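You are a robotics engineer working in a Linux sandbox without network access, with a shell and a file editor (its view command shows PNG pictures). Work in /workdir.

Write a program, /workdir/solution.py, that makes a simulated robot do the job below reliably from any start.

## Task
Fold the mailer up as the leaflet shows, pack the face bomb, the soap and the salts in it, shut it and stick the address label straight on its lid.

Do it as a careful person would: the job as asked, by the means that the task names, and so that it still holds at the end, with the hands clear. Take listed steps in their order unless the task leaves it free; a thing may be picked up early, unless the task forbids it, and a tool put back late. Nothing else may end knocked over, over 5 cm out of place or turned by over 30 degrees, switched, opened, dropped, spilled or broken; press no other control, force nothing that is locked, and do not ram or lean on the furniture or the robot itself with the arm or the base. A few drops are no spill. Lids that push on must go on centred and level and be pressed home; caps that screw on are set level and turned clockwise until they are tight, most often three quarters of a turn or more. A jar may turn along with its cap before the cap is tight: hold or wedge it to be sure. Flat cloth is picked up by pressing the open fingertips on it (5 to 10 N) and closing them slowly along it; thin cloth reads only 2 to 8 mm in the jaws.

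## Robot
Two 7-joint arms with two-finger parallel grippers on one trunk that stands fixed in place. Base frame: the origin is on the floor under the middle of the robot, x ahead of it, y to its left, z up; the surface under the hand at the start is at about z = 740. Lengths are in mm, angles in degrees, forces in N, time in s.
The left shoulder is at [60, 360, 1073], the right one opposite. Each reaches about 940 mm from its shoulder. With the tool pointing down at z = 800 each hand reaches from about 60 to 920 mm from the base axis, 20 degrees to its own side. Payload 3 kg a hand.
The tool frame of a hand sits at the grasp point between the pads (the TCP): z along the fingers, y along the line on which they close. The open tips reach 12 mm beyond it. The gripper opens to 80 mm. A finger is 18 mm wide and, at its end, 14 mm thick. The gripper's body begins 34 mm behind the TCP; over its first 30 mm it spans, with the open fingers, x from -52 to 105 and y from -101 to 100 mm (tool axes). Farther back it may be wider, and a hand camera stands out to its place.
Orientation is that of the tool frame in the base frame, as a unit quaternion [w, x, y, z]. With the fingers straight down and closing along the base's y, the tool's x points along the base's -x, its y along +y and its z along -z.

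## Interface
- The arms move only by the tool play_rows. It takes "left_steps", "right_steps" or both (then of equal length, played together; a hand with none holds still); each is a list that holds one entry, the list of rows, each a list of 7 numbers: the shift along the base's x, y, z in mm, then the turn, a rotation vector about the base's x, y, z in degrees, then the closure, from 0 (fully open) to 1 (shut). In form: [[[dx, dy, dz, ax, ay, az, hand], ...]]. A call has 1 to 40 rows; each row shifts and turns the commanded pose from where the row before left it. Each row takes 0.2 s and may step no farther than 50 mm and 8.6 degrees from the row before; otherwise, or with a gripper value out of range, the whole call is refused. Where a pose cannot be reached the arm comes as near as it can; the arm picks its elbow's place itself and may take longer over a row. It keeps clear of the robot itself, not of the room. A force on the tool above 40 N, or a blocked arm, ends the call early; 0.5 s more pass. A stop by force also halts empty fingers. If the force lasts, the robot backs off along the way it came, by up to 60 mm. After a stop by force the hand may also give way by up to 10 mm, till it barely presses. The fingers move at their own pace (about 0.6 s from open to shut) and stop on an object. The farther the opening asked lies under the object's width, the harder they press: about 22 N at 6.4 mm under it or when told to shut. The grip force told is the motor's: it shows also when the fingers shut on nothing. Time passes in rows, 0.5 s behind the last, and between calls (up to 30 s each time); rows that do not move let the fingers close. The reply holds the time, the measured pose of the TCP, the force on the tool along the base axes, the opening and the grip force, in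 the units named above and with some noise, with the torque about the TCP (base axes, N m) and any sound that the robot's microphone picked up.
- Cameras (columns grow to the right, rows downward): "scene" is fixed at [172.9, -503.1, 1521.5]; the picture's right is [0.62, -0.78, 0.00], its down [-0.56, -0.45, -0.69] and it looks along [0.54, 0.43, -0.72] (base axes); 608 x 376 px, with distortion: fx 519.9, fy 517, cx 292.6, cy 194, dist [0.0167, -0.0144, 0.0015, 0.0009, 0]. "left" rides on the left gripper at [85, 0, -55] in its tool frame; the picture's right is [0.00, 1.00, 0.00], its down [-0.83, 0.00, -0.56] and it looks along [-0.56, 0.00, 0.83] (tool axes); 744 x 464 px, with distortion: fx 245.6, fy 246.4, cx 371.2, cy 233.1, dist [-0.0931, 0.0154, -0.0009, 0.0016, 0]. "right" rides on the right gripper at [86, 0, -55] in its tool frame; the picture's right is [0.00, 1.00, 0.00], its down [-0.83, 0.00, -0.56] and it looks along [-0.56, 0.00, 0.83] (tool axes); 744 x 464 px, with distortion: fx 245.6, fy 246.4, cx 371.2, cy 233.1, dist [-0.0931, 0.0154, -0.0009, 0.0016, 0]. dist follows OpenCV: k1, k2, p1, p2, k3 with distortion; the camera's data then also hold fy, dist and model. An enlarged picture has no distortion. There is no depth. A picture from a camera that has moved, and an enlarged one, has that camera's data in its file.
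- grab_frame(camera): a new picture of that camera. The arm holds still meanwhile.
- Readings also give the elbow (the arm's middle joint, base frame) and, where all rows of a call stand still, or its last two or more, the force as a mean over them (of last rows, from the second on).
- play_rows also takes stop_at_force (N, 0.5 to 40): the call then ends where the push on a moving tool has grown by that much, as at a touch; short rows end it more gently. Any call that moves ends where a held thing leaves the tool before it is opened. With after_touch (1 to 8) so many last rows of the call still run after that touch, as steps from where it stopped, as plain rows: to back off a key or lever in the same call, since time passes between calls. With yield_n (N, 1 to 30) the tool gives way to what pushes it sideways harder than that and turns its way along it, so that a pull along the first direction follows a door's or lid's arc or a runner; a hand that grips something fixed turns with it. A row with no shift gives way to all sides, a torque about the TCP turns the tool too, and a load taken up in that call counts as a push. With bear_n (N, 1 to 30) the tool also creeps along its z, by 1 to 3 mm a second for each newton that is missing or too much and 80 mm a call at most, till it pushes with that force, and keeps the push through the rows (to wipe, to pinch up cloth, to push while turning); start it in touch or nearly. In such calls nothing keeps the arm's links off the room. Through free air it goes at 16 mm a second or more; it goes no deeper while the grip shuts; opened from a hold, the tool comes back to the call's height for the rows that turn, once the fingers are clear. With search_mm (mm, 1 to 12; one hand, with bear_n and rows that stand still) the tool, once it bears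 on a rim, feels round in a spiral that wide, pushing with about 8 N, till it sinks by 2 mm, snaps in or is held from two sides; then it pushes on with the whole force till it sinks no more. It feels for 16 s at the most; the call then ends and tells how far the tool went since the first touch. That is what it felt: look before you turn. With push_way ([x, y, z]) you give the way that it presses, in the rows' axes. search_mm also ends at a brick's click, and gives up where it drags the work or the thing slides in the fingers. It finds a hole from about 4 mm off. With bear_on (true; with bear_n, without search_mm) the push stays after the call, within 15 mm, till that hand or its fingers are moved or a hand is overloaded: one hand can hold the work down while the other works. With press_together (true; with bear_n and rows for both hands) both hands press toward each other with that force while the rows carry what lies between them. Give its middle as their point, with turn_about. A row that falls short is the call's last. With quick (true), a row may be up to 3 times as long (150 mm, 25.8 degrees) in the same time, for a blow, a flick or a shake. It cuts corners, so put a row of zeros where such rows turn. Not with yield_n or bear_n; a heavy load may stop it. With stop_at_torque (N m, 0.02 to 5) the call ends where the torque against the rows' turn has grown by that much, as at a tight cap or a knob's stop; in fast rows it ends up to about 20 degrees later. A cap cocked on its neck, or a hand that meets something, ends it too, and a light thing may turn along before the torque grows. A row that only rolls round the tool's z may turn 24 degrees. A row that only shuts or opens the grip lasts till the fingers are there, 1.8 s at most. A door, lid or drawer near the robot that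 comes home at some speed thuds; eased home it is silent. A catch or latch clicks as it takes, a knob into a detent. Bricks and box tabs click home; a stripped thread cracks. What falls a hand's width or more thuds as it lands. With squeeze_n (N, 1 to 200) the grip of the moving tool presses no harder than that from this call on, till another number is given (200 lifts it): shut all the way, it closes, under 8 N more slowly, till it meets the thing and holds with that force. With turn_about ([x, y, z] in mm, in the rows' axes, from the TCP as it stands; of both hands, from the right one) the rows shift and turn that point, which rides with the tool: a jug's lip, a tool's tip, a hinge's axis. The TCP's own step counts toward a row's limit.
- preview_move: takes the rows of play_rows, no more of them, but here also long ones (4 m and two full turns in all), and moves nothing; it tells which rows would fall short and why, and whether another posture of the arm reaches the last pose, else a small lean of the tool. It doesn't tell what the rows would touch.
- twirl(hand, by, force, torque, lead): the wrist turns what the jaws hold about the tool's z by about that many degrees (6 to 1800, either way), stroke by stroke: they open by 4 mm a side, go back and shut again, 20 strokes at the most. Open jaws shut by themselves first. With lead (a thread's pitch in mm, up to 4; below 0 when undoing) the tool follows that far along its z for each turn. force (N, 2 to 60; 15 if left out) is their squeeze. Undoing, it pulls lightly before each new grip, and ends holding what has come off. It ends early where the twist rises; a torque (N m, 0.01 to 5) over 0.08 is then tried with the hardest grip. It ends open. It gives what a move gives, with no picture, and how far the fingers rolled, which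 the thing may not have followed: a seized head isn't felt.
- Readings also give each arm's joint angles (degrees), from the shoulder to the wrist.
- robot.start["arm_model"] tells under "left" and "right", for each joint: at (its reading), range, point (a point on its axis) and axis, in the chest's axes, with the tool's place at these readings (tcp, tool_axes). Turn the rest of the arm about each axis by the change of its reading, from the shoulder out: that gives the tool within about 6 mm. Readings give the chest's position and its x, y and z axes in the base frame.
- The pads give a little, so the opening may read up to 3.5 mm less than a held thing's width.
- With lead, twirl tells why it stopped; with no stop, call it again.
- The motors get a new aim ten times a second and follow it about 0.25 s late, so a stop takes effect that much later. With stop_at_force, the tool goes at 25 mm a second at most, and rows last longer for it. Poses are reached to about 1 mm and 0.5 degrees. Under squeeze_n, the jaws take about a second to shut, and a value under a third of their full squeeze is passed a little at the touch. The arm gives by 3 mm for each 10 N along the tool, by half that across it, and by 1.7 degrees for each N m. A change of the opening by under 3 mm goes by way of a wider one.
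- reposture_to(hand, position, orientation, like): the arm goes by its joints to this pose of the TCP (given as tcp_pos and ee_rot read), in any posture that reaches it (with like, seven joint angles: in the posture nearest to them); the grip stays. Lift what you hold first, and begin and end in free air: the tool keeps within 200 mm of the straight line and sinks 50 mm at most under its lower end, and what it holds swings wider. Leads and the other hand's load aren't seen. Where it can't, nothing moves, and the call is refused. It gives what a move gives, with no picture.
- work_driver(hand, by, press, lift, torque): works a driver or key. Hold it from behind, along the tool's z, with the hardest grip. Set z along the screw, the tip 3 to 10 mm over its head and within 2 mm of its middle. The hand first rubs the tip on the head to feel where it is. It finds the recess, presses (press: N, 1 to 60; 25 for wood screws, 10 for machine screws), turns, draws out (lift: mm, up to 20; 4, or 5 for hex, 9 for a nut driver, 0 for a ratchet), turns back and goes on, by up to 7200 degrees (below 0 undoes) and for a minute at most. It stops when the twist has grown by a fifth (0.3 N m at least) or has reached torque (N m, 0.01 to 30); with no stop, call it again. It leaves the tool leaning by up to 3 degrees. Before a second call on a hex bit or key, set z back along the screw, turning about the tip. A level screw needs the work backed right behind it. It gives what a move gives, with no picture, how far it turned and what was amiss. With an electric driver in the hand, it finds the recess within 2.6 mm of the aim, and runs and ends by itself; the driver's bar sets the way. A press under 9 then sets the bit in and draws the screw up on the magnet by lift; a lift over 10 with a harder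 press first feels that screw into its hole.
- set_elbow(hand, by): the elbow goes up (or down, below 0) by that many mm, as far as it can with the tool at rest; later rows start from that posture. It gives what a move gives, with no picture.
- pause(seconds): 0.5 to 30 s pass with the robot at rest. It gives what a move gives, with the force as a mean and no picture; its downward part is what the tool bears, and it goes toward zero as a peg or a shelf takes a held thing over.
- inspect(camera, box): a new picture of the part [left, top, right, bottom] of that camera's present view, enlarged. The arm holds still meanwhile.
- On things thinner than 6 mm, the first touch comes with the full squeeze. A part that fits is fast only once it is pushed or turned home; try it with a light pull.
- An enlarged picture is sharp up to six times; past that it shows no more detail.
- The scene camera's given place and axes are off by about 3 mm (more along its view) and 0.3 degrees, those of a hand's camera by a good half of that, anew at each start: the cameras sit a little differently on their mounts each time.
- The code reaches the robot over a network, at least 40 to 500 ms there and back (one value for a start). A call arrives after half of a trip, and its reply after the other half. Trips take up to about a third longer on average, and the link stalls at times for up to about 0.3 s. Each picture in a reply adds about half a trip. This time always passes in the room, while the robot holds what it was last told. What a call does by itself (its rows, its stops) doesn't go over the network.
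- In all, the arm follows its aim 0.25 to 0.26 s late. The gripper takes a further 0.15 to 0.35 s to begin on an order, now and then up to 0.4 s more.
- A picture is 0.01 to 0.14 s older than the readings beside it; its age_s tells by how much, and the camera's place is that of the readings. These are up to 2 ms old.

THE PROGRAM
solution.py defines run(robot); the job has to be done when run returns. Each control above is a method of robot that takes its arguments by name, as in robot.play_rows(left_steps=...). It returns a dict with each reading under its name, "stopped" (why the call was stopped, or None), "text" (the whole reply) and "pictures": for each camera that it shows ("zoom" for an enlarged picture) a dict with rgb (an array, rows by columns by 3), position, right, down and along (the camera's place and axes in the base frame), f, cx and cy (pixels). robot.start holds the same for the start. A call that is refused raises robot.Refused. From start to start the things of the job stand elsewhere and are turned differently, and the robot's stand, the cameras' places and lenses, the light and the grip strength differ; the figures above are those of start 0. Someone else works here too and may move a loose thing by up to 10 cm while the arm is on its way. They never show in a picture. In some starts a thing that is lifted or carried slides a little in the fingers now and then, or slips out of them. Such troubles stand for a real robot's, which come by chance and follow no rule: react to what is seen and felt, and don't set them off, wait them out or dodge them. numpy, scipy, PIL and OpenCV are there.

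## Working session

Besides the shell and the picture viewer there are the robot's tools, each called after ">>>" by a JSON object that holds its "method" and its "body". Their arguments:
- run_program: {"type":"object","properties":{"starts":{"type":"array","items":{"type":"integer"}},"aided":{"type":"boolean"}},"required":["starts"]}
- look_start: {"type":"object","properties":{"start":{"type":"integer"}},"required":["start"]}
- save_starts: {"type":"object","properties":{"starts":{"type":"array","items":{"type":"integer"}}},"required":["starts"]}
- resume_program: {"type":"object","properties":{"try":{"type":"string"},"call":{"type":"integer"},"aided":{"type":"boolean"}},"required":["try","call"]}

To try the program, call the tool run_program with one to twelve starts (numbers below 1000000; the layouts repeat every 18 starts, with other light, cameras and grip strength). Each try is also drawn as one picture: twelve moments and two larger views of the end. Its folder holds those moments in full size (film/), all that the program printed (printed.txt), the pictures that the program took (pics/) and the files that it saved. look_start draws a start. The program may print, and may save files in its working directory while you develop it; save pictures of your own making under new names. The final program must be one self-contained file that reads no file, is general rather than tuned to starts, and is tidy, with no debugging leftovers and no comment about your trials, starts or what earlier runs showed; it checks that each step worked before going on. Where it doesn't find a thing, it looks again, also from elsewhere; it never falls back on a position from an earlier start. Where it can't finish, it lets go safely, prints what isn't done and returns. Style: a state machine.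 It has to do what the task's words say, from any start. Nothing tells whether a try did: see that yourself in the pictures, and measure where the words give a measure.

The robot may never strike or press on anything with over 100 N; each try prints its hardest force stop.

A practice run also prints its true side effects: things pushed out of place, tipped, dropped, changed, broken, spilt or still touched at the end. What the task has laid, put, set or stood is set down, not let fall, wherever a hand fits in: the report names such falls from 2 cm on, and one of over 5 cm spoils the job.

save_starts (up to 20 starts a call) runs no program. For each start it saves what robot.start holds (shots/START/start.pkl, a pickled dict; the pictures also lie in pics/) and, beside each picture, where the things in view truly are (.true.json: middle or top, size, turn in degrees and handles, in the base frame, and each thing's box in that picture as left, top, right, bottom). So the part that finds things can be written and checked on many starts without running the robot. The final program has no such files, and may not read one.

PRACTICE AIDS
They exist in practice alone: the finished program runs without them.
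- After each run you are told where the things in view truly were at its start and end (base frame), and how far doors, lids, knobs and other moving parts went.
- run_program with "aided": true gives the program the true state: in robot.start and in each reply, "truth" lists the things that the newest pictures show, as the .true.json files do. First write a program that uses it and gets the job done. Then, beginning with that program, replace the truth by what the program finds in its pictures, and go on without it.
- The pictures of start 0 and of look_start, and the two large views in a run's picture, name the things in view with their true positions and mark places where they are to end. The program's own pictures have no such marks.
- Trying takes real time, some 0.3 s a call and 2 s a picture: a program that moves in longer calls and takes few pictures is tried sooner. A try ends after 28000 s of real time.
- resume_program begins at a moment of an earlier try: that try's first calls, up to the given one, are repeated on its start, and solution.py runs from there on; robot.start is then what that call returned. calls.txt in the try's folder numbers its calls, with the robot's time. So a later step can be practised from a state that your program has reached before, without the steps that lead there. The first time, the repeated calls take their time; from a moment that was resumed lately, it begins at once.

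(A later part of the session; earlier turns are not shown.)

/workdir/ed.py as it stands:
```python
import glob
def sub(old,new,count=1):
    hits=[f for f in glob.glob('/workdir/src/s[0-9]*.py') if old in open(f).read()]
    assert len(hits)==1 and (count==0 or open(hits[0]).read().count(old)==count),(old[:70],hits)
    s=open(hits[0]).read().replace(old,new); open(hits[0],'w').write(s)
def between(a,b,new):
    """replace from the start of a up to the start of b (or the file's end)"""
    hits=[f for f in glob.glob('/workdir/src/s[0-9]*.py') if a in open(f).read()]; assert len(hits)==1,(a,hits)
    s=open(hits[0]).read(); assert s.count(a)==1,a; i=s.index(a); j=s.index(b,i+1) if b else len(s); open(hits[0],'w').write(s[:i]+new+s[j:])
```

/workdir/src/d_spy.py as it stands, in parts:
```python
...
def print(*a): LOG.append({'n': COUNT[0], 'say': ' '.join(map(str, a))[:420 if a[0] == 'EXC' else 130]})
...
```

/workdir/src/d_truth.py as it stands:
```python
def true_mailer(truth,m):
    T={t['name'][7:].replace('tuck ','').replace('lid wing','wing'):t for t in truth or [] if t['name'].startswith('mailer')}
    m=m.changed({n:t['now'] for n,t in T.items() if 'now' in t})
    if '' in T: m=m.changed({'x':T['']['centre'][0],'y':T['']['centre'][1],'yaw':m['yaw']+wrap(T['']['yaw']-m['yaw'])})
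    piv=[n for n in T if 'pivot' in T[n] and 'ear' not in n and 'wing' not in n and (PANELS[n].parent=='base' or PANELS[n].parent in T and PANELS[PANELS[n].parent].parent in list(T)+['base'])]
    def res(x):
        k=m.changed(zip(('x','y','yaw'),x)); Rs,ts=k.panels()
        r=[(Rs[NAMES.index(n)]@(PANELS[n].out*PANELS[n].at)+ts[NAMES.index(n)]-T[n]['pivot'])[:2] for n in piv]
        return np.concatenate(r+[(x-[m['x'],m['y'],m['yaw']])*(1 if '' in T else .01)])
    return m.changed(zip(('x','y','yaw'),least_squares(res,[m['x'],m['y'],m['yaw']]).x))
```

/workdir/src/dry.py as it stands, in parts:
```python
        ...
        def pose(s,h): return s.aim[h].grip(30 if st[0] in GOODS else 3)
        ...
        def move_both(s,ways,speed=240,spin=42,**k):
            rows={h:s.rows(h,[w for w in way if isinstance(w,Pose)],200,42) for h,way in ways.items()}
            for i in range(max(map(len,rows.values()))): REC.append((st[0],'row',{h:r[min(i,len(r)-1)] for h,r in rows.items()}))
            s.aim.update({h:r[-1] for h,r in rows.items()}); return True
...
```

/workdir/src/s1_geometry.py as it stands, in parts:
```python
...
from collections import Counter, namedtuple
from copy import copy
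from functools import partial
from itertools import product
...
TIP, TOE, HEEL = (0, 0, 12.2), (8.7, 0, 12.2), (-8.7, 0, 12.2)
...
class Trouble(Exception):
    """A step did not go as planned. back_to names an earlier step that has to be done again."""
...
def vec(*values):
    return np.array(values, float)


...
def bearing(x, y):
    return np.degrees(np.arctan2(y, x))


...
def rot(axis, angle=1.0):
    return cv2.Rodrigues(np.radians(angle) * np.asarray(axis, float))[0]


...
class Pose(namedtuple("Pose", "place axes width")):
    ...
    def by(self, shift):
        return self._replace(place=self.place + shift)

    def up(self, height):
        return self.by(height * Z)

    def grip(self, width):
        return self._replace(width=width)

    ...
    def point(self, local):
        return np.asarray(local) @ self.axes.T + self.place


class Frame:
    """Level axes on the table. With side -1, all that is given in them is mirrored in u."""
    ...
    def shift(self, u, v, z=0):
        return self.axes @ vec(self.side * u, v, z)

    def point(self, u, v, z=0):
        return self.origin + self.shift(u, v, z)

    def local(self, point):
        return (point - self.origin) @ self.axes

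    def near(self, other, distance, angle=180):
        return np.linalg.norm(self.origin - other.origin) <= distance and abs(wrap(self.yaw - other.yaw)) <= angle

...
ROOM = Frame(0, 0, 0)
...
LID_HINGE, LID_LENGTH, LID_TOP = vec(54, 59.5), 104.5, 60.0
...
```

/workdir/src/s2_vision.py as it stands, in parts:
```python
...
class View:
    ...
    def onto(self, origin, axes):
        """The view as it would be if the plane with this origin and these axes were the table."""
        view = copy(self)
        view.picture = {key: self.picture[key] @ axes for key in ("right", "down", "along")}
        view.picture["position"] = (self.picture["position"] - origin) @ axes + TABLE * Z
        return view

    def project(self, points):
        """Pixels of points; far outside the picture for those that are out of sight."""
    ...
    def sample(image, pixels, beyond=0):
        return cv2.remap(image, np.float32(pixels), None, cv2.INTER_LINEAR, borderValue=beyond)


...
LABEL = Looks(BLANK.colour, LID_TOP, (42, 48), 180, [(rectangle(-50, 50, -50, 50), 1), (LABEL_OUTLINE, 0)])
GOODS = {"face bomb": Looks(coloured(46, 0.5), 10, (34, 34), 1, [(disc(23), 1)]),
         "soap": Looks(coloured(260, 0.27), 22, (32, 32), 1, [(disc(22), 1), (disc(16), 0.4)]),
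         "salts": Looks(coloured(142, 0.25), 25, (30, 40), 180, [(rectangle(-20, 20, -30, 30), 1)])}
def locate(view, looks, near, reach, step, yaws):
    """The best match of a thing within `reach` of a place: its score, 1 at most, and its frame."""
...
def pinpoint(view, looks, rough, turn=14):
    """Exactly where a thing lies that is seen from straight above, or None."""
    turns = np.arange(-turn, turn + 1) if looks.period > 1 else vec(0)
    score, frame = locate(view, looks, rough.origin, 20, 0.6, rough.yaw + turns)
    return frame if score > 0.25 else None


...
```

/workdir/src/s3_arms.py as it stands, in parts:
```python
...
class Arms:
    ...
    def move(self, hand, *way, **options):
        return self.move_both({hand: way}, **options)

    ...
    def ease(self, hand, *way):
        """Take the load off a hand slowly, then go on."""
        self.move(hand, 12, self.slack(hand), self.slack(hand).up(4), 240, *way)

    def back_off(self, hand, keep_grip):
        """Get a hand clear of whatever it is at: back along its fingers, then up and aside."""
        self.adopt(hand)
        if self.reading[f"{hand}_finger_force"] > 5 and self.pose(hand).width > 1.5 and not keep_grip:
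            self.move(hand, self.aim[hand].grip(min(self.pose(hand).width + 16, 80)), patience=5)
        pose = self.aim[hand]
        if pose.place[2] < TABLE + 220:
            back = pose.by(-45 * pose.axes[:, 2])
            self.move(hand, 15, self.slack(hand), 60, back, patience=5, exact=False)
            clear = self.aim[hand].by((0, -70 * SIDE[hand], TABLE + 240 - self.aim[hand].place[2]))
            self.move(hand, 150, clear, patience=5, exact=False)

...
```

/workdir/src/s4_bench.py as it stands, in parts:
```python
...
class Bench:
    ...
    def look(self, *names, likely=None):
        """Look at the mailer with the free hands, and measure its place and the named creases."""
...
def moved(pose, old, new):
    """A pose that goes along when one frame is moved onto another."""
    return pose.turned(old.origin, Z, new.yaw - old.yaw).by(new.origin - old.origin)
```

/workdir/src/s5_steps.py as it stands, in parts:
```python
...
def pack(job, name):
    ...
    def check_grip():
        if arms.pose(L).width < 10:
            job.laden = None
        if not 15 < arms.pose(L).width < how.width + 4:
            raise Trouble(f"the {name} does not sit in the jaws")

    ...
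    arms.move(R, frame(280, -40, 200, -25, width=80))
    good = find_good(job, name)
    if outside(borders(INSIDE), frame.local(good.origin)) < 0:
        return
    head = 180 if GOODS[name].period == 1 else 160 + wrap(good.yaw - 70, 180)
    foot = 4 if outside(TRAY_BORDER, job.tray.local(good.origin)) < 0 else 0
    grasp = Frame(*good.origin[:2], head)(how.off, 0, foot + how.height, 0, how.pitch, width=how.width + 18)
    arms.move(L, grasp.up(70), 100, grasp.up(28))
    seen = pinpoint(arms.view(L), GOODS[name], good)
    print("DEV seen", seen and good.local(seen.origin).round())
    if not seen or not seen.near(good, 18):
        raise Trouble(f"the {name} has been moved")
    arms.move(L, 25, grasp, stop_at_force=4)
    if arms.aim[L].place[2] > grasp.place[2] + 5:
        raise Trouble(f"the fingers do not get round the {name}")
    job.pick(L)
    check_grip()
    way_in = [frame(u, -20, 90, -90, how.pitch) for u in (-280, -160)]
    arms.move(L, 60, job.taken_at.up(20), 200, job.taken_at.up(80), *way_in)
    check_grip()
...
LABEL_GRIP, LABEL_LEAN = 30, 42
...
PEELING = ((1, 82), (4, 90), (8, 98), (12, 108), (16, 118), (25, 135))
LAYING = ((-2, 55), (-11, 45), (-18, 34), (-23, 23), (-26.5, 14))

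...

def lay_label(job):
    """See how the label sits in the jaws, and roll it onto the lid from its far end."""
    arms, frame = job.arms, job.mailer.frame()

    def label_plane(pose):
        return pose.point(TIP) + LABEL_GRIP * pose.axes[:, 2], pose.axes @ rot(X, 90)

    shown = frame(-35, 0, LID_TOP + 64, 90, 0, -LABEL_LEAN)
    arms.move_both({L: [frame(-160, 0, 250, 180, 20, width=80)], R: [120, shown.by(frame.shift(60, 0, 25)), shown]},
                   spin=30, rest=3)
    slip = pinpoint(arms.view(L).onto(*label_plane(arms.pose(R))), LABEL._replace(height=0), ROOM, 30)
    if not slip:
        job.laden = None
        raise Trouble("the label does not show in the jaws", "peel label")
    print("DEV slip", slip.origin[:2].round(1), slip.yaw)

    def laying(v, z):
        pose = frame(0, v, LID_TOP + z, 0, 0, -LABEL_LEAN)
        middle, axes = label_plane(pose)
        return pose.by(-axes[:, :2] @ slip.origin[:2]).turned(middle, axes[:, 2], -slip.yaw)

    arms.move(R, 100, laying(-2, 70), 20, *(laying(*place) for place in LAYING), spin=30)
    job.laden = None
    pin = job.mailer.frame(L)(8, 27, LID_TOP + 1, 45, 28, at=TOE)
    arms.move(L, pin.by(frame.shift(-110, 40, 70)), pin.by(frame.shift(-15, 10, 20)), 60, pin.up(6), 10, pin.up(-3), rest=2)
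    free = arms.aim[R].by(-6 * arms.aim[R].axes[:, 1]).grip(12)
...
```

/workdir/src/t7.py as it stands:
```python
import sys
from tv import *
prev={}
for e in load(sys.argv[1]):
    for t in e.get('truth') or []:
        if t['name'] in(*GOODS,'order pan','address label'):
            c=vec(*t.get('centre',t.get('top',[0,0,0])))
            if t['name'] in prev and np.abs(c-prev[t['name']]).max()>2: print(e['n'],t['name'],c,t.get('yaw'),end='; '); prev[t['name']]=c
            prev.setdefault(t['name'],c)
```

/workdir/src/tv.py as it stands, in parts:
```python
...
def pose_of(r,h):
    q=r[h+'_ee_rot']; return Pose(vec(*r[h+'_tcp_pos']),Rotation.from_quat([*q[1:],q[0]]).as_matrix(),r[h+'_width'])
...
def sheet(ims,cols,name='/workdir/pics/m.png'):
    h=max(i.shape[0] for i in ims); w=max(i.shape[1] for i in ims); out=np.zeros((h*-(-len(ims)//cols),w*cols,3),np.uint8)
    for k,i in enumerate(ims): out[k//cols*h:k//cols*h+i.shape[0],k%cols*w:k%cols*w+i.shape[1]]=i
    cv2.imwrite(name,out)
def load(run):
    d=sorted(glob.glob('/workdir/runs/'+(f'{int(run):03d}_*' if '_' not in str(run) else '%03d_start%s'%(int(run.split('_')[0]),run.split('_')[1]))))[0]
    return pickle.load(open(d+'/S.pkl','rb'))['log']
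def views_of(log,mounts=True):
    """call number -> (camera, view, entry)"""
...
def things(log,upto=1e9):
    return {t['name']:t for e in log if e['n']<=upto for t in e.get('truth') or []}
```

```bash
cd /workdir/src; cat > t14.py <<'E'
import sys
from tv import *
ims=[]
for run in sys.argv[1:]:
    log=load(run); V=views_of(log)
    for i,e in enumerate(log):
        if 'say' in e and e['say'].startswith('=='): st=e['say'][3:]
        if 'say' in e and 'DEV seen' in e['say']:
            v=V[e['n']][1](); print(run,e['n'],st,e['say'])
            im=v.picture['rgb'][...,::-1]; t=np.uint8(GOODS[st].colour(v)*(1-v.hidden)*200+v.hidden*50)
            ims+=[im[100:400,200:550],cv2.cvtColor(t,cv2.COLOR_GRAY2BGR)[100:400,200:550]]
sheet(ims,4)
E
python3 t14.py 77_112 77_113
```

```text
77_112 212 face bomb DEV seen [-1.  0.  0.]
77_112 230 soap DEV seen None
77_112 248 salts DEV seen [-1. -2.  0.]
77_113 233 face bomb DEV seen [-3.  0.  0.]
77_113 253 soap DEV seen [1. 0. 0.]
77_113 272 salts DEV seen [0. 0. 0.]
```

View /workdir/pics/m.png

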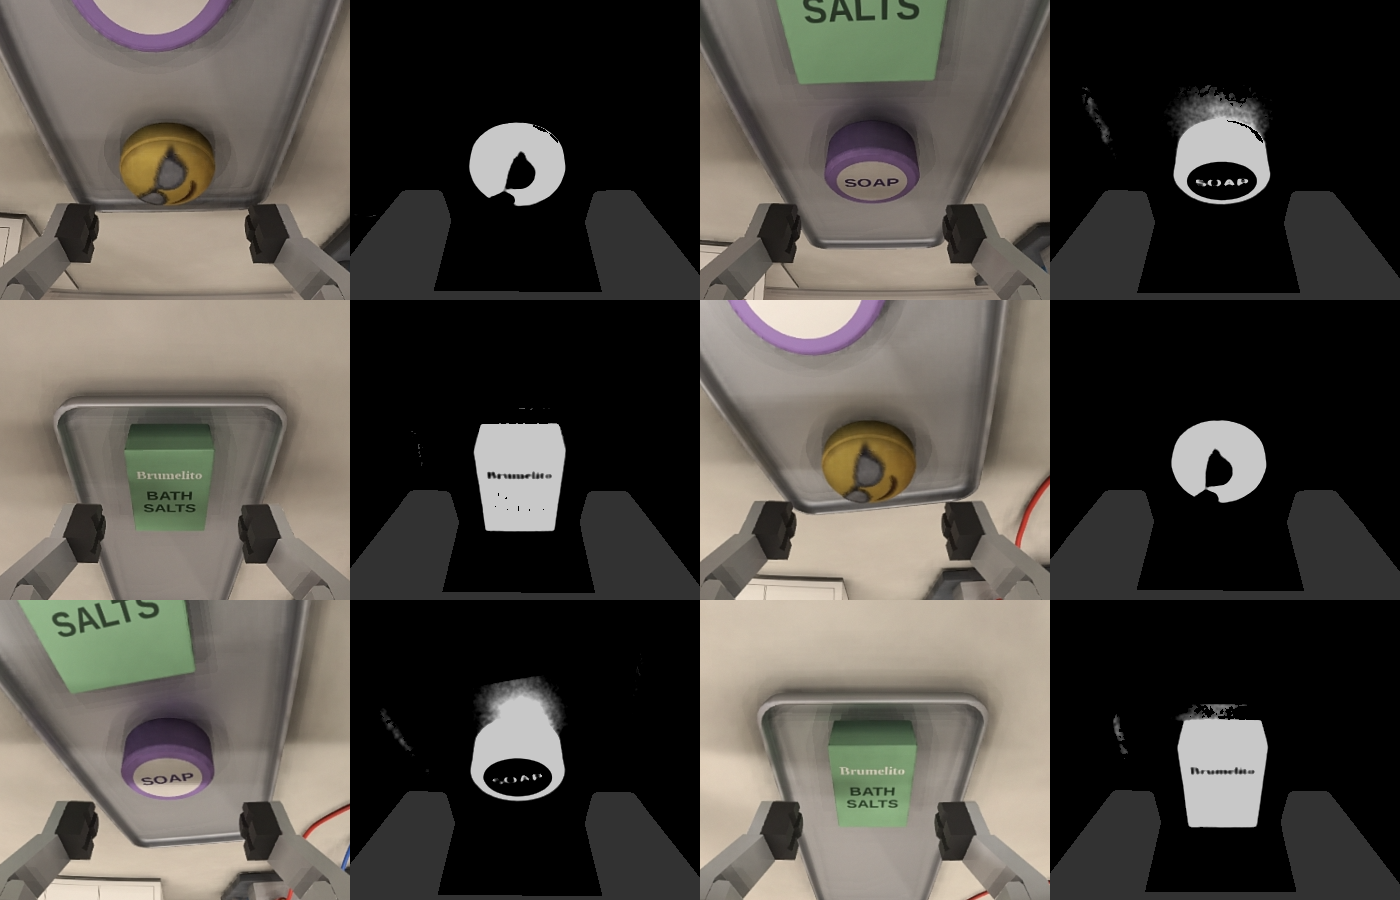

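```bash
cd /workdir/src; cat > t14.py <<'E'
import sys
from tv import *
for run in sys.argv[1:]:
    log=load(run); V=views_of(log)
    for i,e in enumerate(log):
        if 'say' in e and e['say'].startswith('=='): st=e['say'][3:]
        if 'say' in e and 'DEV seen' in e['say']:
            v=V[e['n']][1](); t=things(log,e['n'])[st]; c=t.get('centre',t.get('top')); g=Frame(c[0],c[1],t.get('yaw',0)); looks=GOODS[st]
            s,f=locate(v,looks,g.origin,20,.6,g.yaw+vec(0,90) if looks.period>1 else vec(0))
            g=Frame(c[0],c[1],f.yaw)
            def rim(g): return v.sample(np.float32(looks.colour(v)),v.project(vec(*(g.point(.8*a,.8*b,looks.height) for a,b in looks.patches[0][0])))[None]).mean()
            print(run,e['n'],st,'%.2f'%s,g.local(f.origin)[:2],'rim %.2f'%rim(g),[round(float(rim(Frame(c[0]+a,c[1]+b,g.yaw))),2) for a,b in((10,0),(-10,0),(0,10),(0,-10),(20,0),(-20,0))])
E
python3 t14.py 77_110 77_111 77_112 77_113 77_114 77_115 77_116 77_117; for s in 110 111 117; do python3 t7.py 77_$s; echo; done
```

```text
77_110 218 face bomb 0.73 [-1.8  1.2] rim 0.93 [0.8, 0.64, 0.73, 0.54, 0.69, 0.43]
77_110 237 soap 0.20 [4.8 1.2] rim 0.60 [0.41, 0.67, 0.33, 0.29, 0.12, 0.5]
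77_110 255 salts 0.83 [0.6 0.6] rim 1.00 [0.5, 0.5, 1.0, 0.5, 0.5, 0.5]
77_110 291 salts 0.83 [-0.6 -5.4] rim 1.00 [0.5, 0.93, 0.5, 0.43, 0.5, 0.58]
77_111 221 face bomb 0.59 [-2.4  0.6] rim 0.83 [0.77, 0.67, 0.68, 0.59, 0.72, 0.43]
77_111 239 soap 0.24 [3. 0.] rim 0.65 [0.28, 0.65, 0.33, 0.31, 0.13, 0.67]
77_111 260 soap 0.23 [2.4 0.6] rim 0.66 [0.27, 0.68, 0.32, 0.27, 0.15, 0.64]
77_111 279 salts 0.83 [ 1.2 -0.6] rim 1.00 [0.5, 0.5, 0.35, 0.51, 0.25, 0.5]
77_112 212 face bomb 0.45 [-1.2  1.2] rim 0.87 [0.95, 0.46, 0.6, 0.47, 0.76, 0.37]
77_112 230 soap 0.20 [4.2 1.2] rim 0.60 [0.34, 0.79, 0.34, 0.31, 0.17, 0.52]
77_112 248 salts 0.83 [ 1.2 -3. ] rim 1.00 [0.53, 1.0, 0.5, 0.5, 0.5, 0.5]
77_113 233 face bomb 0.48 [-2.4 -0.6] rim 0.89 [0.92, 0.52, 0.55, 0.55, 0.61, 0.37]
77_113 253 soap 0.27 [ 2.4 -0.6] rim 0.68 [0.22, 0.69, 0.28, 0.35, 0.15, 0.52]
77_113 272 salts 0.84 [-1.2 -0.6] rim 1.00 [0.48, 0.76, 0.5, 0.5, 0.5, 0.37]
77_114 218 face bomb 0.55 [-3.6  0.6] rim 0.80 [0.93, 0.64, 0.64, 0.61, 0.68, 0.44]
77_114 237 soap 0.21 [3.6 0.6] rim 0.62 [0.28, 0.68, 0.33, 0.3, 0.15, 0.67]
77_114 255 salts 0.83 [-0.6  0.6] rim 1.00 [0.5, 1.0, 0.5, 0.5, 0.5, 0.51]
77_115 228 face bomb 0.50 [-1.8  1.2] rim 0.85 [0.9, 0.51, 0.62, 0.44, 0.74, 0.39]
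77_115 246 soap 0.19 [4.8 0.6] rim 0.60 [0.43, 0.72, 0.33, 0.29, 0.17, 0.58]
77_115 264 salts 0.83 [ 1.2 -1.8] rim 1.00 [0.4, 0.75, 0.5, 0.5, 0.5, 0.25]
77_116 204 face bomb 0.81 [1.8 0. ] rim 1.00 [0.83, 0.58, 0.65, 0.67, 0.67, 0.39]
77_116 223 soap 0.24 [5.4 0. ] rim 0.61 [0.48, 0.69, 0.31, 0.31, 0.13, 0.41]
77_116 242 salts 0.83 [-1.2  1.8] rim 1.00 [0.5, 0.48, 0.47, 0.3, 0.25, 0.5]
77_117 220 face bomb 0.75 [-1.8  1.2] rim 0.87 [0.61, 0.56, 0.56, 0.57, 0.79, 0.41]
77_117 238 soap 0.22 [5.4 0. ] rim 0.62 [0.57, 0.69, 0.33, 0.31, 0.13, 0.5]
77_117 257 salts 0.84 [ 0.6 -1.2] rim 1.00 [0.5, 0.5, 0.94, 0.56, 0.5, 0.5]
220 soap [749. 210. 754.] 179.0; 220 salts [747. 125. 755.] 179.0; 220 order pan [749. 209. 745.] 179.0; 221 face bomb [545.  55. 833.] 114.0; 224 face bomb [560. -65. 769.] 116.0; 225 face bomb [561. -64. 758.] 116.0; 226 face bomb [562. -63. 755.] 116.0; 240 soap [545.  56. 834.] 170.0; 243 soap [ 555. -152.  772.] 168.0; 244 soap [ 555. -152.  757.] 168.0; 245 soap [ 555. -154.  753.] 168.0; 258 salts [560.  73. 751.] -98.0; 294 salts [557.  54. 826.] -99.0; 297 salts [ 540. -105.  765.] -99.0; 298 salts [ 540. -105.  754.] -99.0; 302 face bomb [563. -60. 755.] 113.0; 366 address label [ 623. -423.  819.] -57.0; 367 address label [ 638. -414.  870.] -57.0; 368 address label [550. -53. 839.] -9.0; 370 soap [ 551. -155.  753.] 168.0; 370 salts [ 537. -105.  754.] -99.0; 370 address label [ 543. -109.  810.] -99.0; 373 address label [ 540. -108.  799.] -99.0; 
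224 face bomb [533. 122. 833.] 95.0; 227 face bomb [555.   5. 768.] 99.0; 228 face bomb [556.   5. 758.] 99.0; 229 face bomb [556.   7. 755.] 99.0; 263 soap [533. 117. 836.] 150.0; 266 soap [557. -88. 771.] 148.0; 267 soap [556. -88. 757.] 148.0; 268 soap [556. -90. 753.] 148.0; 282 salts [544. 119. 828.] 86.0; 285 salts [538. -41. 768.] 86.0; 286 salts [539. -41. 754.] 86.0; 287 face bomb [559.   9. 755.] 94.0; 353 address label [ 655. -380.  819.] -117.0; 354 address label [ 672. -390.  870.] -117.0; 355 address label [541.  10. 840.] -4.0; 357 face bomb [555.   9. 755.] 94.0; 357 soap [552. -91. 753.] 148.0; 357 salts [535. -42. 754.] 86.0; 357 address label [542. -46. 810.] -94.0; 360 address label [538. -46. 800.] -94.0; 
223 face bomb [526. 154. 833.] -42.0; 226 face bomb [556.  37. 769.] -39.0; 227 face bomb [556.  39. 759.] -39.0; 228 face bomb [556.  39. 755.] -40.0; 241 soap [533. 154. 837.] 16.0; 244 soap [562. -54. 772.] 14.0; 245 soap [562. -53. 757.] 14.0; 246 soap [562. -54. 753.] 14.0; 260 salts [543. 155. 830.] 87.0; 263 salts [543.  -6. 767.] 87.0; 264 salts [542.  -6. 760.] 87.0; 265 face bomb [559.  46. 755.] -46.0; 265 salts [543.  -5. 754.] 87.0; 292 face bomb [554.  38. 755.] -48.0; 292 soap [556. -62. 753.] 13.0; 292 salts [538. -13. 754.] 86.0; 316 soap [556. -65. 753.] 13.0; 333 address label [ 594. -342.  820.] -125.0; 334 address label [ 601. -346.  843.] -126.0; 337 address label [ 607. -351.  872.] -126.0; 338 address label [538.  39. 841.] -1.0; 340 address label [544. -14. 811.] -92.0; 341 soap [553. -63. 753.] 12.0; 341 salts [535. -13. 754.] 85.0; 343 address label [539. -14. 799.] -91.0; 
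```

```bash
cd /workdir; ./lg 77_110 250 300; ./lg 77_111 232 275
```

```text
   seen (544,-106,262) (0.2,-0.2,0.2)
251 pack R(280,-41,199)w80
252 down L(-278,185,156)w80
254 pack L(-269,166,44)w58
!255 DEV seen [-0.  1.  0.]
256 pack L(-269,167,16)w58
257 pick L(-269,167,16)w40
258 pack L(-159,-20,91)
!258 salts: the salts does not sit in the jaws
!258 == recover
262 back_off:662 L(-159,-21,135)
263 back_off:664 L(-229,-30,228)
264 back_off:662 R(281,-40,245)w80
265 back_off:664 R(350,-29,228)w80
   seen (544,-106,262) (0.3,-0.1,0.1)
!268 == salts
   seen (544,-106,262) (0.3,0.0,0.2)
272 pack R(279,-39,199)w80
273 down L(-277,186,155)w80
275 scan L(-468,-9,299) R(244,93,299)
278 scan L(-270,19,301) R(47,64,300)
!280 salts: the salts has moved
!280 == recover
   seen (544,-106,262) (0.4,0.0,0.1)
!283 == salts
   seen (544,-106,262) (0.5,-0.1,0.1)
287 pack R(278,-41,199)w79
288 down L(-184,58,156)w80
290 pack L(-179,-22,39)w58
!291 DEV seen [0. 5. 0.]
292 pack L(-180,-20,15)w58
293 pick L(-180,-21,15)w39
294 pack L(-161,-21,90)w39
   seen (544,-107,262) (0.6,-0.6,0.0)
297 pack L(-1,-15,29)w39
298 down L(-0,-15,18)w39
299 down L(-0,-15,18)w48
300 pack L(-21,-20,171)w80
   seen (541,-40,266) (1.0,-0.8,0.1)
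235 pack R(278,-39,200)w80
236 down L(-389,87,152)w80
238 pack L(-386,17,40)w62
!239 DEV seen None
240 pack L(-386,17,11)w62
241 pick L(-386,17,11)w40
242 pack L(-277,-19,91)
244 pack L(-283,-20,89)
245 pack L(-165,-20,89)
!245 soap: the soap does not sit in the jaws
!245 == recover
246 back_off:662 L(-163,-29,133)
247 back_off:664 L(-233,-33,228)
248 back_off:662 R(278,-40,245)w80
249 back_off:664 R(349,-36,228)w80
   seen (541,-40,266) (1.2,-0.8,0.1)
!252 == soap
   seen (541,-40,266) (1.1,-0.7,0.1)
256 pack R(279,-41,200)w80
257 down L(-390,88,152)w80
259 pack L(-386,15,39)w62
!260 DEV seen None
261 pack L(-385,16,11)w62
262 pick L(-385,16,11)w41
263 pack L(-156,-19,93)w41
   seen (541,-40,266) (0.6,-0.7,0.1)
266 pack L(48,19,28)w41
267 down L(48,18,14)w41
268 down L(48,18,14)w49
269 pack L(-19,-20,169)w80
!270 == salts
   seen (541,-42,266) (0.8,-0.7,0.2)
275 pack R(280,-41,201)w80
```

```bash
cd /workdir; ./lg 77_117 328 372; cd src; cat > x.py <<'E'
from tv import *
log=load('77_117')
for e in log:
    if 330<=e['n']<=372 and 'right_tcp_pos' in e:
        p=pose_of(e,R); t=[t for t in e.get('truth') or [] if t['name']=='address label']
        print(e['n'],p.place,'xaxis',p.axes[:,0].round(3).tolist(),round(bearing(*p.axes[:2,0]),1),round(p.width,1),t and {k:v for k,v in t[0].items() if k in('centre','top','yaw','tilt','size')})
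print(t)
E
python3 x.py
```

```text
328 sure M(-2,-1,0)
329 sure M(-2,-1,0)
   seen (541,-16,265) (0.9,-1.6,-0.3) lid=90
!329 == peel label
330 down R(255,71,206)w80 M(-2,-1,0)
331 down M(-2,-1,0)
332 abel R(306,52,78)w36 M(-2,-1,0)
333 pick R(306,51,79)w6 M(-2,-1,0)
334 abel R(315,67,124) M(-2,-1,0)  stopped in row 21 (right hand): the held thing left the tool
335 abel M(-2,-1,0)
336 abel M(-2,-1,0)
337 abel R(321,77,155) M(-2,-1,0)
!337 == lay label
338 abel L(-159,1,252)w80 R(-36,-2,125) M(-2,-1,0)
339 abel M(-2,-1,0)
!339 DEV slip [-4.2  0.2] 5
340 abel R(2,-27,74)w1 M(-3,-2,0)
341 abel L(-2,23,65)(-1,2,7) R(2,-27,76)(-1,-3,0) M(-2,-4,-0)
342 abel R(3,-22,80)(-1,-4,1)w12 M(-2,-3,-0)
343 abel R(149,-102,168) M(-2,-4,-0)
344 ease L(-31,-0,121) M(-3,-4,-0)
!344 == press label
345 press_lid:1422 L(2,35,82)w8 M(-3,-4,-0)
346 press_lid:1423 L(1,35,61)w8 M(-2,-4,-0)
347 press_lid:1424 L(-0,33,82)w8 M(-2,-4,-0)
348 press_lid:1422 L(-1,17,83)w8 M(-2,-4,-0)
349 press_lid:1423 L(-0,18,61)w8 M(-2,-4,-0)
350 press_lid:1424 L(-1,18,81)w8 M(-2,-4,-0)
351 press_lid:1422 L(-1,3,81)w8 M(-2,-4,-0)
352 press_lid:1423 L(-1,1,60)w8 M(-2,-3,-0)
353 press_lid:1424 L(2,2,82)w8 M(-2,-3,-0)
354 press_lid:1422 L(2,-13,81)w8 M(-2,-3,-0)
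355 press_lid:1423 L(1,-13,59)w8 M(-2,-3,-0)
356 press_lid:1424 L(-0,-14,82)w8 M(-2,-3,-0)
357 press_lid:1422 L(-1,-31,82)w8 M(-2,-3,-0)
358 press_lid:1423 L(-1,-31,58)w8 M(-2,-3,-0)
359 press_lid:1424 L(1,-31,82)w8 M(-2,-3,-0)
360 abel L(1,52,192)w79 M(-2,-3,-0)
361 abel M(-2,-3,-0)
365 sure M(-2,-3,-0)
366 sure M(-2,-3,-0)
   seen (538,-15,265) (0.7,-1.2,-0.3) lid=90
330 [ 591.5 -275.9  958. ] xaxis [-0.003, -1.0, -0.001] -90.2 80.1 {'centre': [593.0, -341.0, 815.0], 'size': [60.0, 80.0, 0.0], 'yaw': -125.0, 'tilt': 0}
332 [ 561.3 -319.7  826.9] xaxis [-0.589, -0.808, -0.001] -126.1 35.9 {'centre': [593.0, -341.0, 815.0], 'size': [60.0, 80.0, 0.0], 'yaw': -125.0, 'tilt': 0}
333 [ 560.9 -320.1  828.2] xaxis [-0.589, -0.808, 0.001] -126.1 5.8 {'centre': [594.0, -342.0, 820.0], 'size': [60.0, 80.0, 0.0], 'yaw': -125.0, 'tilt': 0}
334 [ 576.  -329.9  872.6] xaxis [-0.59, -0.808, -0.001] -126.1 0.7 {'centre': [601.0, -346.0, 843.0], 'size': [60.0, 80.0, 0.0], 'yaw': -126.0, 'tilt': 44}
335 [ 576.  -330.   872.6] xaxis [-0.59, -0.808, -0.001] -126.1 0.7 {'centre': [601.0, -346.0, 843.0], 'size': [60.0, 80.0, 0.0], 'yaw': -126.0, 'tilt': 44}
336 [ 577.1 -329.6  871.6] xaxis [-0.589, -0.808, 0.001] -126.1 0.7 {'centre': [602.0, -346.0, 843.0], 'size': [60.0, 80.0, 0.0], 'yaw': -126.0, 'tilt': 43}
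337 [ 585.4 -336.7  903.9] xaxis [-0.589, -0.808, 0.001] -126.1 0.7 {'centre': [607.0, -351.0, 872.0], 'size': [60.0, 80.0, 0.0], 'yaw': -126.0, 'tilt': 52}
338 [540.6  11.8 873.7] xaxis [0.997, -0.082, 0.001] -4.7 0.7 {'centre': [538.0, 39.0, 841.0], 'size': [60.0, 80.0, 0.0], 'yaw': -1.0, 'tilt': 52}
340 [506.1 -14.  823.5] xaxis [-0.139, -0.988, 0.068] -98.0 1.2 {'centre': [544.0, -14.0, 811.0], 'size': [60.0, 80.0, 0.0], 'yaw': -92.0, 'tilt': 4}
341 [505.3 -14.2 824.6] xaxis [-0.132, -0.989, 0.068] -97.6 0.2 {'centre': [543.0, -14.0, 811.0], 'size': [60.0, 80.0, 0.0], 'yaw': -92.0, 'tilt': 6}
342 [510.5 -15.1 829. ] xaxis [-0.139, -0.988, 0.062] -98.0 12.4 {'centre': [544.0, -14.0, 811.0], 'size': [60.0, 80.0, 0.0], 'yaw': -91.0, 'tilt': 6}
343 [ 426.9 -156.4  920.5] xaxis [-0.248, -0.969, -0.002] -104.4 0.0 {'centre': [539.0, -14.0, 799.0], 'size': [60.0, 80.0, 0.0], 'yaw': -91.0, 'tilt': 2}
344 [ 427.3 -156.8  920.3] xaxis [-0.248, -0.969, 0.001] -104.4 0.0 {'centre': [539.0, -14.0, 799.0], 'size': [60.0, 80.0, 0.0], 'yaw': -91.0, 'tilt': 3}
345 [ 427.4 -156.9  920.3] xaxis [-0.248, -0.969, 0.001] -104.4 0.0 {'centre': [539.0, -14.0, 799.0], 'size': [60.0, 80.0, 0.0], 'yaw': -91.0, 'tilt': 3}
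346 [ 427.4 -156.7  920.3] xaxis [-0.248, -0.969, 0.001] -104.4 0.0 {'centre': [539.0, -14.0, 799.0], 'size': [60.0, 80.0, 0.0], 'yaw': -91.0, 'tilt': 3}
347 [ 427.4 -156.7  920.2] xaxis [-0.248, -0.969, 0.001] -104.4 0.0 {'centre': [539.0, -14.0, 799.0], 'size': [60.0, 80.0, 0.0], 'yaw': -91.0, 'tilt': 3}
348 [ 427.4 -156.7  920.3] xaxis [-0.248, -0.969, 0.001] -104.4 0.0 {'centre': [539.0, -14.0, 799.0], 'size': [60.0, 80.0, 0.0], 'yaw': -91.0, 'tilt': 3}
349 [ 427.5 -156.7  920.3] xaxis [-0.248, -0.969, 0.001] -104.4 0.0 {'centre': [539.0, -14.0, 799.0], 'size': [60.0, 80.0, 0.0], 'yaw': -91.0, 'tilt': 3}
350 [ 427.6 -156.7  920.2] xaxis [-0.248, -0.969, 0.001] -104.4 0.0 {'centre': [539.0, -14.0, 799.0], 'size': [60.0, 80.0, 0.0], 'yaw': -91.0, 'tilt': 3}
351 [ 427.5 -156.7  920.2] xaxis [-0.248, -0.969, 0.001] -104.4 0.0 {'centre': [539.0, -14.0, 799.0], 'size': [60.0, 80.0, 0.0], 'yaw': -91.0, 'tilt': 3}
352 [ 427.4 -156.8  920.3] xaxis [-0.248, -0.969, 0.001] -104.4 0.0 {'centre': [539.0, -15.0, 799.0], 'size': [60.0, 80.0, 0.0], 'yaw': -91.0, 'tilt': 3}
353 [ 427.4 -156.7  920.3] xaxis [-0.248, -0.969, 0.001] -104.4 0.0 {'centre': [539.0, -15.0, 799.0], 'size': [60.0, 80.0, 0.0], 'yaw': -91.0, 'tilt': 3}
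354 [ 427.5 -156.8  920.2] xaxis [-0.248, -0.969, 0.001] -104.4 0.0 {'centre': [539.0, -15.0, 799.0], 'size': [60.0, 80.0, 0.0], 'yaw': -91.0, 'tilt': 3}
355 [ 427.4 -156.7  920.3] xaxis [-0.248, -0.969, 0.001] -104.4 0.0 {'centre': [539.0, -15.0, 799.0], 'size': [60.0, 80.0, 0.0], 'yaw': -91.0, 'tilt': 3}
356 [ 427.5 -156.7  920.2] xaxis [-0.248, -0.969, 0.001] -104.4 0.0 {'centre': [539.0, -15.0, 799.0], 'size': [60.0, 80.0, 0.0], 'yaw': -91.0, 'tilt': 3}
357 [ 427.5 -156.7  920.2] xaxis [-0.248, -0.969, 0.001] -104.4 0.0 {'centre': [539.0, -15.0, 799.0], 'size': [60.0, 80.0, 0.0], 'yaw': -91.0, 'tilt': 3}
358 [ 427.4 -156.7  920.3] xaxis [-0.248, -0.969, 0.001] -104.4 0.0 {'centre': [539.0, -15.0, 799.0], 'size': [60.0, 80.0, 0.0], 'yaw': -91.0, 'tilt': 3}
359 [ 427.4 -156.8  920.2] xaxis [-0.248, -0.969, 0.001] -104.4 0.0 {'centre': [539.0, -15.0, 799.0], 'size': [60.0, 80.0, 0.0], 'yaw': -91.0, 'tilt': 3}
360 [ 427.5 -156.7  920.3] xaxis [-0.248, -0.969, 0.001] -104.4 0.0 {'centre': [539.0, -15.0, 799.0], 'size': [60.0, 80.0, 0.0], 'yaw': -91.0, 'tilt': 3}
362 [ 457.3 -163.4  982.5] xaxis [-0.584, -0.786, -0.204] -126.6 79.8 {'centre': [539.0, -15.0, 799.0], 'size': [60.0, 80.0, 0.0], 'yaw': -91.0, 'tilt': 3}
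363 [ 457.1 -164.2  982.5] xaxis [-0.584, -0.786, -0.204] -126.6 79.8 {'centre': [539.0, -15.0, 799.0], 'size': [60.0, 80.0, 0.0], 'yaw': -91.0, 'tilt': 3}
364 [ 457.5 -162.2  981.9] xaxis [-0.58, -0.786, -0.213] -126.4 79.8 {'centre': [539.0, -15.0, 799.0], 'size': [60.0, 80.0, 0.0], 'yaw': -91.0, 'tilt': 3}
[{'name': 'address label', 'centre': [539.0, -15.0, 799.0], 'size': [60.0, 80.0, 0.0], 'yaw': -91.0, 'tilt': 3, 'foot_top_z': [797.0, 801.0]}]
```

```bash
cd /workdir; ./log 77 s | grep -o -e '>> [0-9a-z_]*' -e '|[a-z ]*@[0-9]* \[[0-9]* JOLT[^]]*\]' -e '\[[0-9]* JOLT[^]]*\]' | tr '\n' ' '; echo; ./lg 77_112 40 85
```

```text
>> 077_start110 |front wall@47 [68 JOLT l r4] >> 077_start111 |front wall@57 [78 JOLT l r4] >> 077_start112 [49 JOLT l r3] >> 077_start113 >> 077_start114 >> 077_start115 >> 077_start116 |place blank@15 [20 JOLT l r3] >> 077_start117 [31 JOLT l r3] [56 JOLT l r3] [59 JOLT l r3] 
40 ress L(-9,18,6)(-1,1,25)w70
41 ress L(-9,18,6)(1,3,24)w70
42 edge R(30,-127,1.2)
43 edge R(31,-122,0.5)(1,-3,-0)
44 edge R(31,-122,0.5)(2,-6,1)
46 edge R(31,-115,20)(2,-11,-1) F=23
48 wall R(139,-129,168) F=10
49 ease L(-9,18,7)w70  JOLT l r3
51 ease L(-9,18,6)(2,6,19)w70
52 ease L(-101,-0,180)w70 M(-1,-4,0)
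56 sure M(-1,-4,0)
57 sure M(-1,-4,0)
   seen (549,-24,264) (0.3,0.4,-0.1) F=8
!57 == front wall
58 wall L(-11,17,18)w70 R(119,-139,160)
59 ress L(-9,18,7)(-2,-2,9)w70
60 ress L(-9,18,7)(-4,-5,21)w70
61 ress L(-9,18,7)(0,-0,22)w70
62 ress L(-9,18,6)(2,4,22)w70
63 ress L(-9,18,6)(-1,3,25)w70
64 edge R(30,-127,0.7)
65 edge R(31,-121,1.0)
66 edge R(30,-120,0.9)(-0,-4,0)
67 edge R(30,-120,1.0)(1,-8,0)
68 edge R(30,-112,20)(-0,-5,-3) F=31
69 push R(30,-110,23)(1,-5,-3) F=34
70 push R(30,-106,25)(1,-4,-2) F=38
71 push R(30,-102,28)(-0,-4,-2) M(2,1,0) F=42
72 push R(30,-96,32)(-0,-3,-2) M(2,1,0) F=48
73 wall R(31,-91,33)(2,-3,-2) F=52
74 push L(-9,18,6)(2,5,23)w70 R(31,-23,27)(4,-12,18) F=144 feL=-20 feR=-20
75 wall R(31,-21,26)(2,-9,14) F=147 feL=-28 feR=-28
76 wall L(-9,18,6)(-2,4,24)w70 R(139,-131,170) F=88 feL=-13 feR=-13
77 ease L(-100,-1,181)w70 M(-0,-2,0)
81 sure M(-0,-2,0)
82 sure M(-0,-2,0)
   seen (547,-23,265) (0.8,0.5,-0.1) F=87 feL=-12 feR=-12
!82 == back crease
83 hold L(-61,-56,36)(-0,-1,5)w3
```

```bash
cd /workdir; cat > /tmp/e.py <<'E'
from ed import *
sub('''    seen = pinpoint(arms.view(L), GOODS[name], good)
    print("DEV seen", seen and good.local(seen.origin).round())
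    if not seen or not seen.near(good, 18):
''','''    score, seen = locate(arms.view(L), GOODS[name], good.origin, 40, 1, [good.yaw])
    print("DEV seen", round(score, 2), good.local(seen.origin)[:2].round())
    if score > 0.1 and not seen.near(good, 12):
''')
between('''        """Take the load off a hand slowly, then go on."""''','    def back_off','''        """Take the load off a hand slowly, then go on. A jolt takes the load off as well."""
        unloaded = self.pose(hand).grip(self.aim[hand].width)
        with suppress(Trouble):
            self.move(hand, 12, unloaded, unloaded.up(4), patience=0)
        self.move(hand, *way)

''')
sub('from copy import copy\n','from contextlib import suppress\nfrom copy import copy\n')
between('def lay_label(job):','    job.laden = None\n    pin =','''def lay_label(job):
    """See how the label sits in the jaws, and roll it onto the lid from its far end."""
    job.look()
    arms, frame = job.arms, job.mailer.frame()
    way = [frame(0, v, LID_TOP + z, 0, 0, -LABEL_LEAN) for v, z in LAYING]
    aside = frame(-140, 80, 250, 120, width=80)
    arms.move_both({L: [aside, frame(0, 100, 265, 90, width=80)], R: [120, way[0].by(frame.shift(40, -20, 30)), way[0]]},
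                   rest=3)
    jaws = arms.pose(R)
    view = arms.view(L).onto(jaws.point(TIP + LABEL_GRIP * Z), jaws.axes @ rot(X, 90))
    slip = pinpoint(view, LABEL._replace(height=0), ROOM, 30)
    if not slip:
        job.laden = None
        raise Trouble("the label does not show in the jaws", "peel label")
    print("DEV slip", slip.origin[:2].round(1), slip.yaw)
    astray = Frame(*frame.point(*slip.origin[:2])[:2], frame.yaw + slip.yaw)
    arms.move_both({L: [aside], R: [20, *(moved(pose, astray, frame) for pose in way)]})
''')
sub('LAYING = ((-2, 55),','LAYING = ((-2, 64), (-2, 55),')
E
PYTHONPATH=. python3 /tmp/e.py; ./mk "@77_117:lay label"; cat src/dry.py | head -60
```

```text
077_start117 337 lay label
"""dry run: record the commanded poses of all steps; simulate the arm's differential IK"""
import pickle,glob,sys
for f in sorted(glob.glob('/workdir/src/s[0-9]*.py')): exec(open(f).read())
np.set_printoptions(precision=0,suppress=True,linewidth=170)
AM=pickle.load(open('/workdir/shots/17/start.pkl','rb'))['arm_model']
def fk(h,q):
    m=AM[h]; P=np.array(m['point']+[m['tcp']],float); A=np.array(m['axis'],float); T=np.array(m['tool_axes'],float)
    for i in range(7):
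        Q=rot(unit(A[i]),q[i]-m['at'][i]); P[i+1:]=(P[i+1:]-P[i])@Q.T+P[i]; A[i+1:]=A[i+1:]@Q.T; T=T@Q.T
    return P+[0,0,1073],A,T.T
def swivel(h,P):
    a=unit(P[4]-P[1]); up=unit(Z-a*a[2]); e=P[3]-P[1]; return bearing(e@up,e@np.cross(a,up)*SIDE[h])
def track(h,q,pose,sw=None):
    q=np.array(q,float)
    for _ in range(60):
        P,A,T=fk(h,q); e=np.r_[(pose.place-P[7])/1000,cv2.Rodrigues(pose.axes@T.T)[0][:,0]]
        ds=0 if sw is None else sw-swivel(h,P)
        if np.abs(e).max()<1e-3 and abs(ds)<1: break
        J=np.r_[np.cross(A,(P[7]-P[:7])/1000).T,A.T]; d=np.degrees(J.T@np.linalg.solve(J@J.T+1e-4*np.eye(6),e))
        if ds:
            n=np.linalg.svd(J)[2][-1]; g=(swivel(h,fk(h,q+.1*n)[0])-swivel(h,P))*10; d+=n*np.clip(ds/g,-10,10)
        q+=d*min(1,12/np.abs(d).max())
    return q
def record(x,y,yaw,feeder=(620,-420,-90),goods=(560,280,-81)):
    REC=[]; st=['']
    class A(Arms):
        def __init__(s): s.aim={h:ROOM(520,-200*SIDE[h],300,180) for h in HANDS}; s.robot=None
        clicks=property(lambda s:1,lambda s,v:None)
        def pose(s,h): return s.aim[h].grip(30 if st[0] in GOODS else 3)
        def force(s,h): return job.mailer.frame().shift(0,{'front wall':-7.5,'back crease':4.5}.get(st[0],0),4*st[0].endswith('t wall'))
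        def view(s,c): return type('V',(),{'onto':lambda *a:0})()
        def pause(s,t): pass
        def park(s,poses):
            for h,p in poses.items(): s.aim[h]=p; REC.append((st[0],'park',{h:p}))
        def press(s,h,p,*a,**k): s.move(h,p)
        def move_both(s,ways,speed=240,spin=42,**k):
            rows={h:s.rows(h,[w for w in way if isinstance(w,Pose)],200,42) for h,way in ways.items()}
            for i in range(max(map(len,rows.values()))): REC.append((st[0],'row',{h:r[min(i,len(r)-1)] for h,r in rows.items()}))
            s.aim.update({h:r[-1] for h,r in rows.items()}); return True
    g=globals(); old=g['Arms']; g['Arms']=lambda r:A(); job=Job(None); g['Arms']=old; g['pinpoint']=lambda v,l,r,*a:r
    job.measure=lambda names=(),likely=None:job.mailer.update(likely or {}) or 1; job.better_spot=lambda *a:None
    job.mailer=Mailer(x=x,y=y,yaw=yaw); job.feeder=Frame(*feeder); job.tray=Frame(*goods); job.goods={n:Frame(*goods) for n in GOODS}
    for n in list(STEPS)[2:]:
        st[0]=n
        try: STEPS[n].action(job,*STEPS[n].arguments)
        except Exception as e: print('dry',n,repr(e))
    return REC
def seg(a,b,c,d):
    t=np.linspace(0,1,8)[:,None]; return np.linalg.norm((a+t*(b-a))[:,None]-(c+t*(d-c)),axis=2).min()
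def simulate(REC,sw):
    q={}; out={}
    for n,kind,ps in REC:
        for h,p in ps.items():
            s=SIDE[h]; q[h]=track(h,[-70,60,95,140,-60,60,0],p,sw) if kind=='park' else track(h,q[h],p)
            if kind=='park' and n=='front wall' and len(out)==0: print(h,q[h])
            P=fk(h,q[h])[0]; row=[*q[h],P[3,2],0]
            if len(q)==2:
                O=fk(OTHER[h],q[OTHER[h]])[0]; S=lambda P:[(P[3],P[4]),(P[4],P[6]-1.07*(P[7]-P[6])),(P[6]-1.07*(P[7]-P[6]),P[6])]
                row[-1]=min(seg(*a,*b) for a in S(P) for b in S(O)); out.setdefault((n,h),[]).append(row)
    return out
```

>>> {"method": "resume_program", "body": {"try": "077_start117", "call": 337, "aided": true}}

```text
start 117: the program ran to its end; ended at 839 s after 33 calls; force stops 3, the hardest at 40 N; side effects: none; picture: runs/078_start117/film.png
truly, at the start (base frame, mm): mailer middle [499.0, 41.0, 741.0], turned -56.0 degrees; face bomb middle [522.0, 293.0, 756.0], turned -40.0 degrees; mailer inside top [503.0, 43.0, 743.0], turned -56.0 degrees; soap middle [496.0, 374.0, 754.0], turned 18.0 degrees; salts middle [470.0, 455.0, 755.0], turned 18.0 degrees; address label middle [593.0, -341.0, 815.0], turned -125.0 degrees; order pan middle [496.0, 374.0, 745.0], turned 18.0 degrees; mailer left inner wall middle [391.0, 199.0, 741.0], turned to 0.0 degrees (shut 90.0, open 0.0); mailer left back ear middle [500.0, 185.0, 741.0], turned to 0.0 degrees (shut 90.0, open 0.0); mailer left wall top middle [409.0, 173.0, 741.0], turned to 0.0 degrees (shut 90.0, open 0.0); mailer left outer wall middle [427.0, 146.0, 741.0], turned to -0.0 degrees (shut 90.0, open 0.0); mailer left lid wing middle [574.0, 223.0, 741.0], turned to 0.0 degrees (shut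 90.0, open 0.0); mailer front wall middle [431.0, -6.0, 741.0], turned to 0.0 degrees (shut 90.0, open 0.0); mailer left front ear middle [365.0, 93.0, 741.0], turned to -0.0 degrees (shut 90.0, open 0.0); mailer right front ear middle [499.0, -103.0, 741.0], turned to -0.0 degrees (shut 90.0, open 0.0); mailer back wall middle [568.0, 88.0, 741.0], turned to -0.0 degrees (shut 90.0, open 0.0)
truly, at the end (base frame, mm): address label middle [539.0, -18.0, 799.0], turned -96.0 degrees; mailer left wall top middle [545.0, 80.0, 800.0], turned to 81.8 degrees (shut 90.0, open 0.0); mailer right wall top middle [530.0, -110.0, 800.0], turned to 81.3 degrees (shut 90.0, open 0.0); mailer left front ear middle [512.0, 82.0, 771.0], turned to 89.4 degrees (shut 90.0, open 0.0); mailer right front ear middle [498.0, -107.0, 771.0], turned to 89.4 degrees (shut 90.0, open 0.0); mailer left lid wing middle [546.0, 72.0, 776.0], turned to 90.6 degrees (shut 90.0, open 0.0); mailer right lid wing middle [532.0, -101.0, 776.0], turned to 92.2 degrees (shut 90.0, open 0.0); mailer left outer wall middle [545.0, 83.0, 771.0], turned to 89.6 degrees (shut 90.0, open 0.0); mailer left inner wall middle [545.0, 76.0, 772.0], turned to 97.4 degrees (shut 90.0, open 0.0); mailer right outer wall middle [530.0, -113.0, 771.0], turned to 89.6 degrees (shut 90.0, open 0.0); mailer right inner wall middle [531.0, -106.0, 772.0], turned to 97.9 degrees (shut 90.0, open 0.0); mailer lid middle [539.0, -15.0, 797.0], turned to 92.0 degrees (shut 90.0, open 0.0); mailer front wall middle [482.0, -11.0, 770.0], turned to 85.6 degrees (shut 90.0, open 0.0); mailer tuck flap middle [487.0, -11.0, 769.0], turned to 87.4 degrees (shut 90.0, open 0.0); mailer back wall middle [591.0, -19.0, 771.0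], turned to 90.6 degrees (shut 90.0, open 0.0); order pan middle [496.0, 374.0, 745.0], turned 18.0 degrees
truly, parts that move: mailer left inner wall turns from 90 (shut) to 0 (open) degrees: 0 at the start, 0 to 107.7 on the way, 97.4 at the end; mailer left back ear turns from 90 (shut) to 0 (open) degrees: 0 at the start, -25.8 to 152.1 on the way, 89.5 at the end; mailer left wall top turns from 90 (shut) to 0 (open) degrees: 0 at the start, -0.8 to 89.2 on the way, 81.8 at the end; mailer left outer wall turns from 90 (shut) to 0 (open) degrees: -0 at the start, -0.2 to 90.4 on the way, 89.6 at the end; mailer left lid wing turns from 90 (shut) to 0 (open) degrees: 0 at the start, 0 to 155.8 on the way, 90.6 at the end; mailer front wall turns from 90 (shut) to 0 (open) degrees: 0 at the start, 0 to 146.1 on the way, 85.6 at the end; mailer left front ear turns from 90 (shut) to 0 (open) degrees: -0 at the start, -27.2 to 153.9 on the way, 89.4 at the end; mailer right front ear turns from 90 (shut) to 0 (open) degrees: -0 at the start, -27.2 to 153.9 on the way, 89.4 at the end
```

```bash
cd /workdir; ./lg 78 337 352; cd src; cat > x.py <<'E'
from tv import *
log=load('78'); V=views_of(log); print(list(V))
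n=[e['n'] for e in log if 'DEV slip' in e.get('say','')][0]
ns=[k for k in V if k>=n][:2]
sheet([V[k][1]().picture['rgb'][...,::-1] for k in ns],2)
E
python3 x.py
```

```text
337 run:1616 L(483,139,230)w80 R(592,-341,155)
!337 == lay label
339 sure M(-2,-1,0)
340 sure M(-2,-1,0)
   seen (541,-15,265) (0.6,-1.2,-0.4)
341 abel L(0,98,269)w80 R(1,-3,125) B=91
!342 DEV slip [-3.  -0.7] 1
343 abel L(-141,83,256)w80 R(3,-26,73)w1 M(-1,-2,0)
344 abel L(-3,22,65)(-3,-1,7) M(-1,-4,0)
345 abel R(3,-21,78)w12 M(-1,-3,0)
346 abel L(-2,22,65)(0,1,6) R(150,-101,168) M(-0,-3,0)
347 ease L(-2,23,68) M(-0,-3,0)
348 ease L(-31,-0,120) M(-0,-3,0)
!348 == press label
349 press_lid:1426 L(-1,34,82)w8 M(-0,-3,0)
350 press_lid:1427 L(-1,35,61)w8 M(-0,-3,0)
351 press_lid:1428 L(-0,33,83)w8 M(-0,-3,0)
352 press_lid:1426 L(-1,18,82)w8 M(-0,-3,0)
[339, 340, 342, 365, 369, 370]
```

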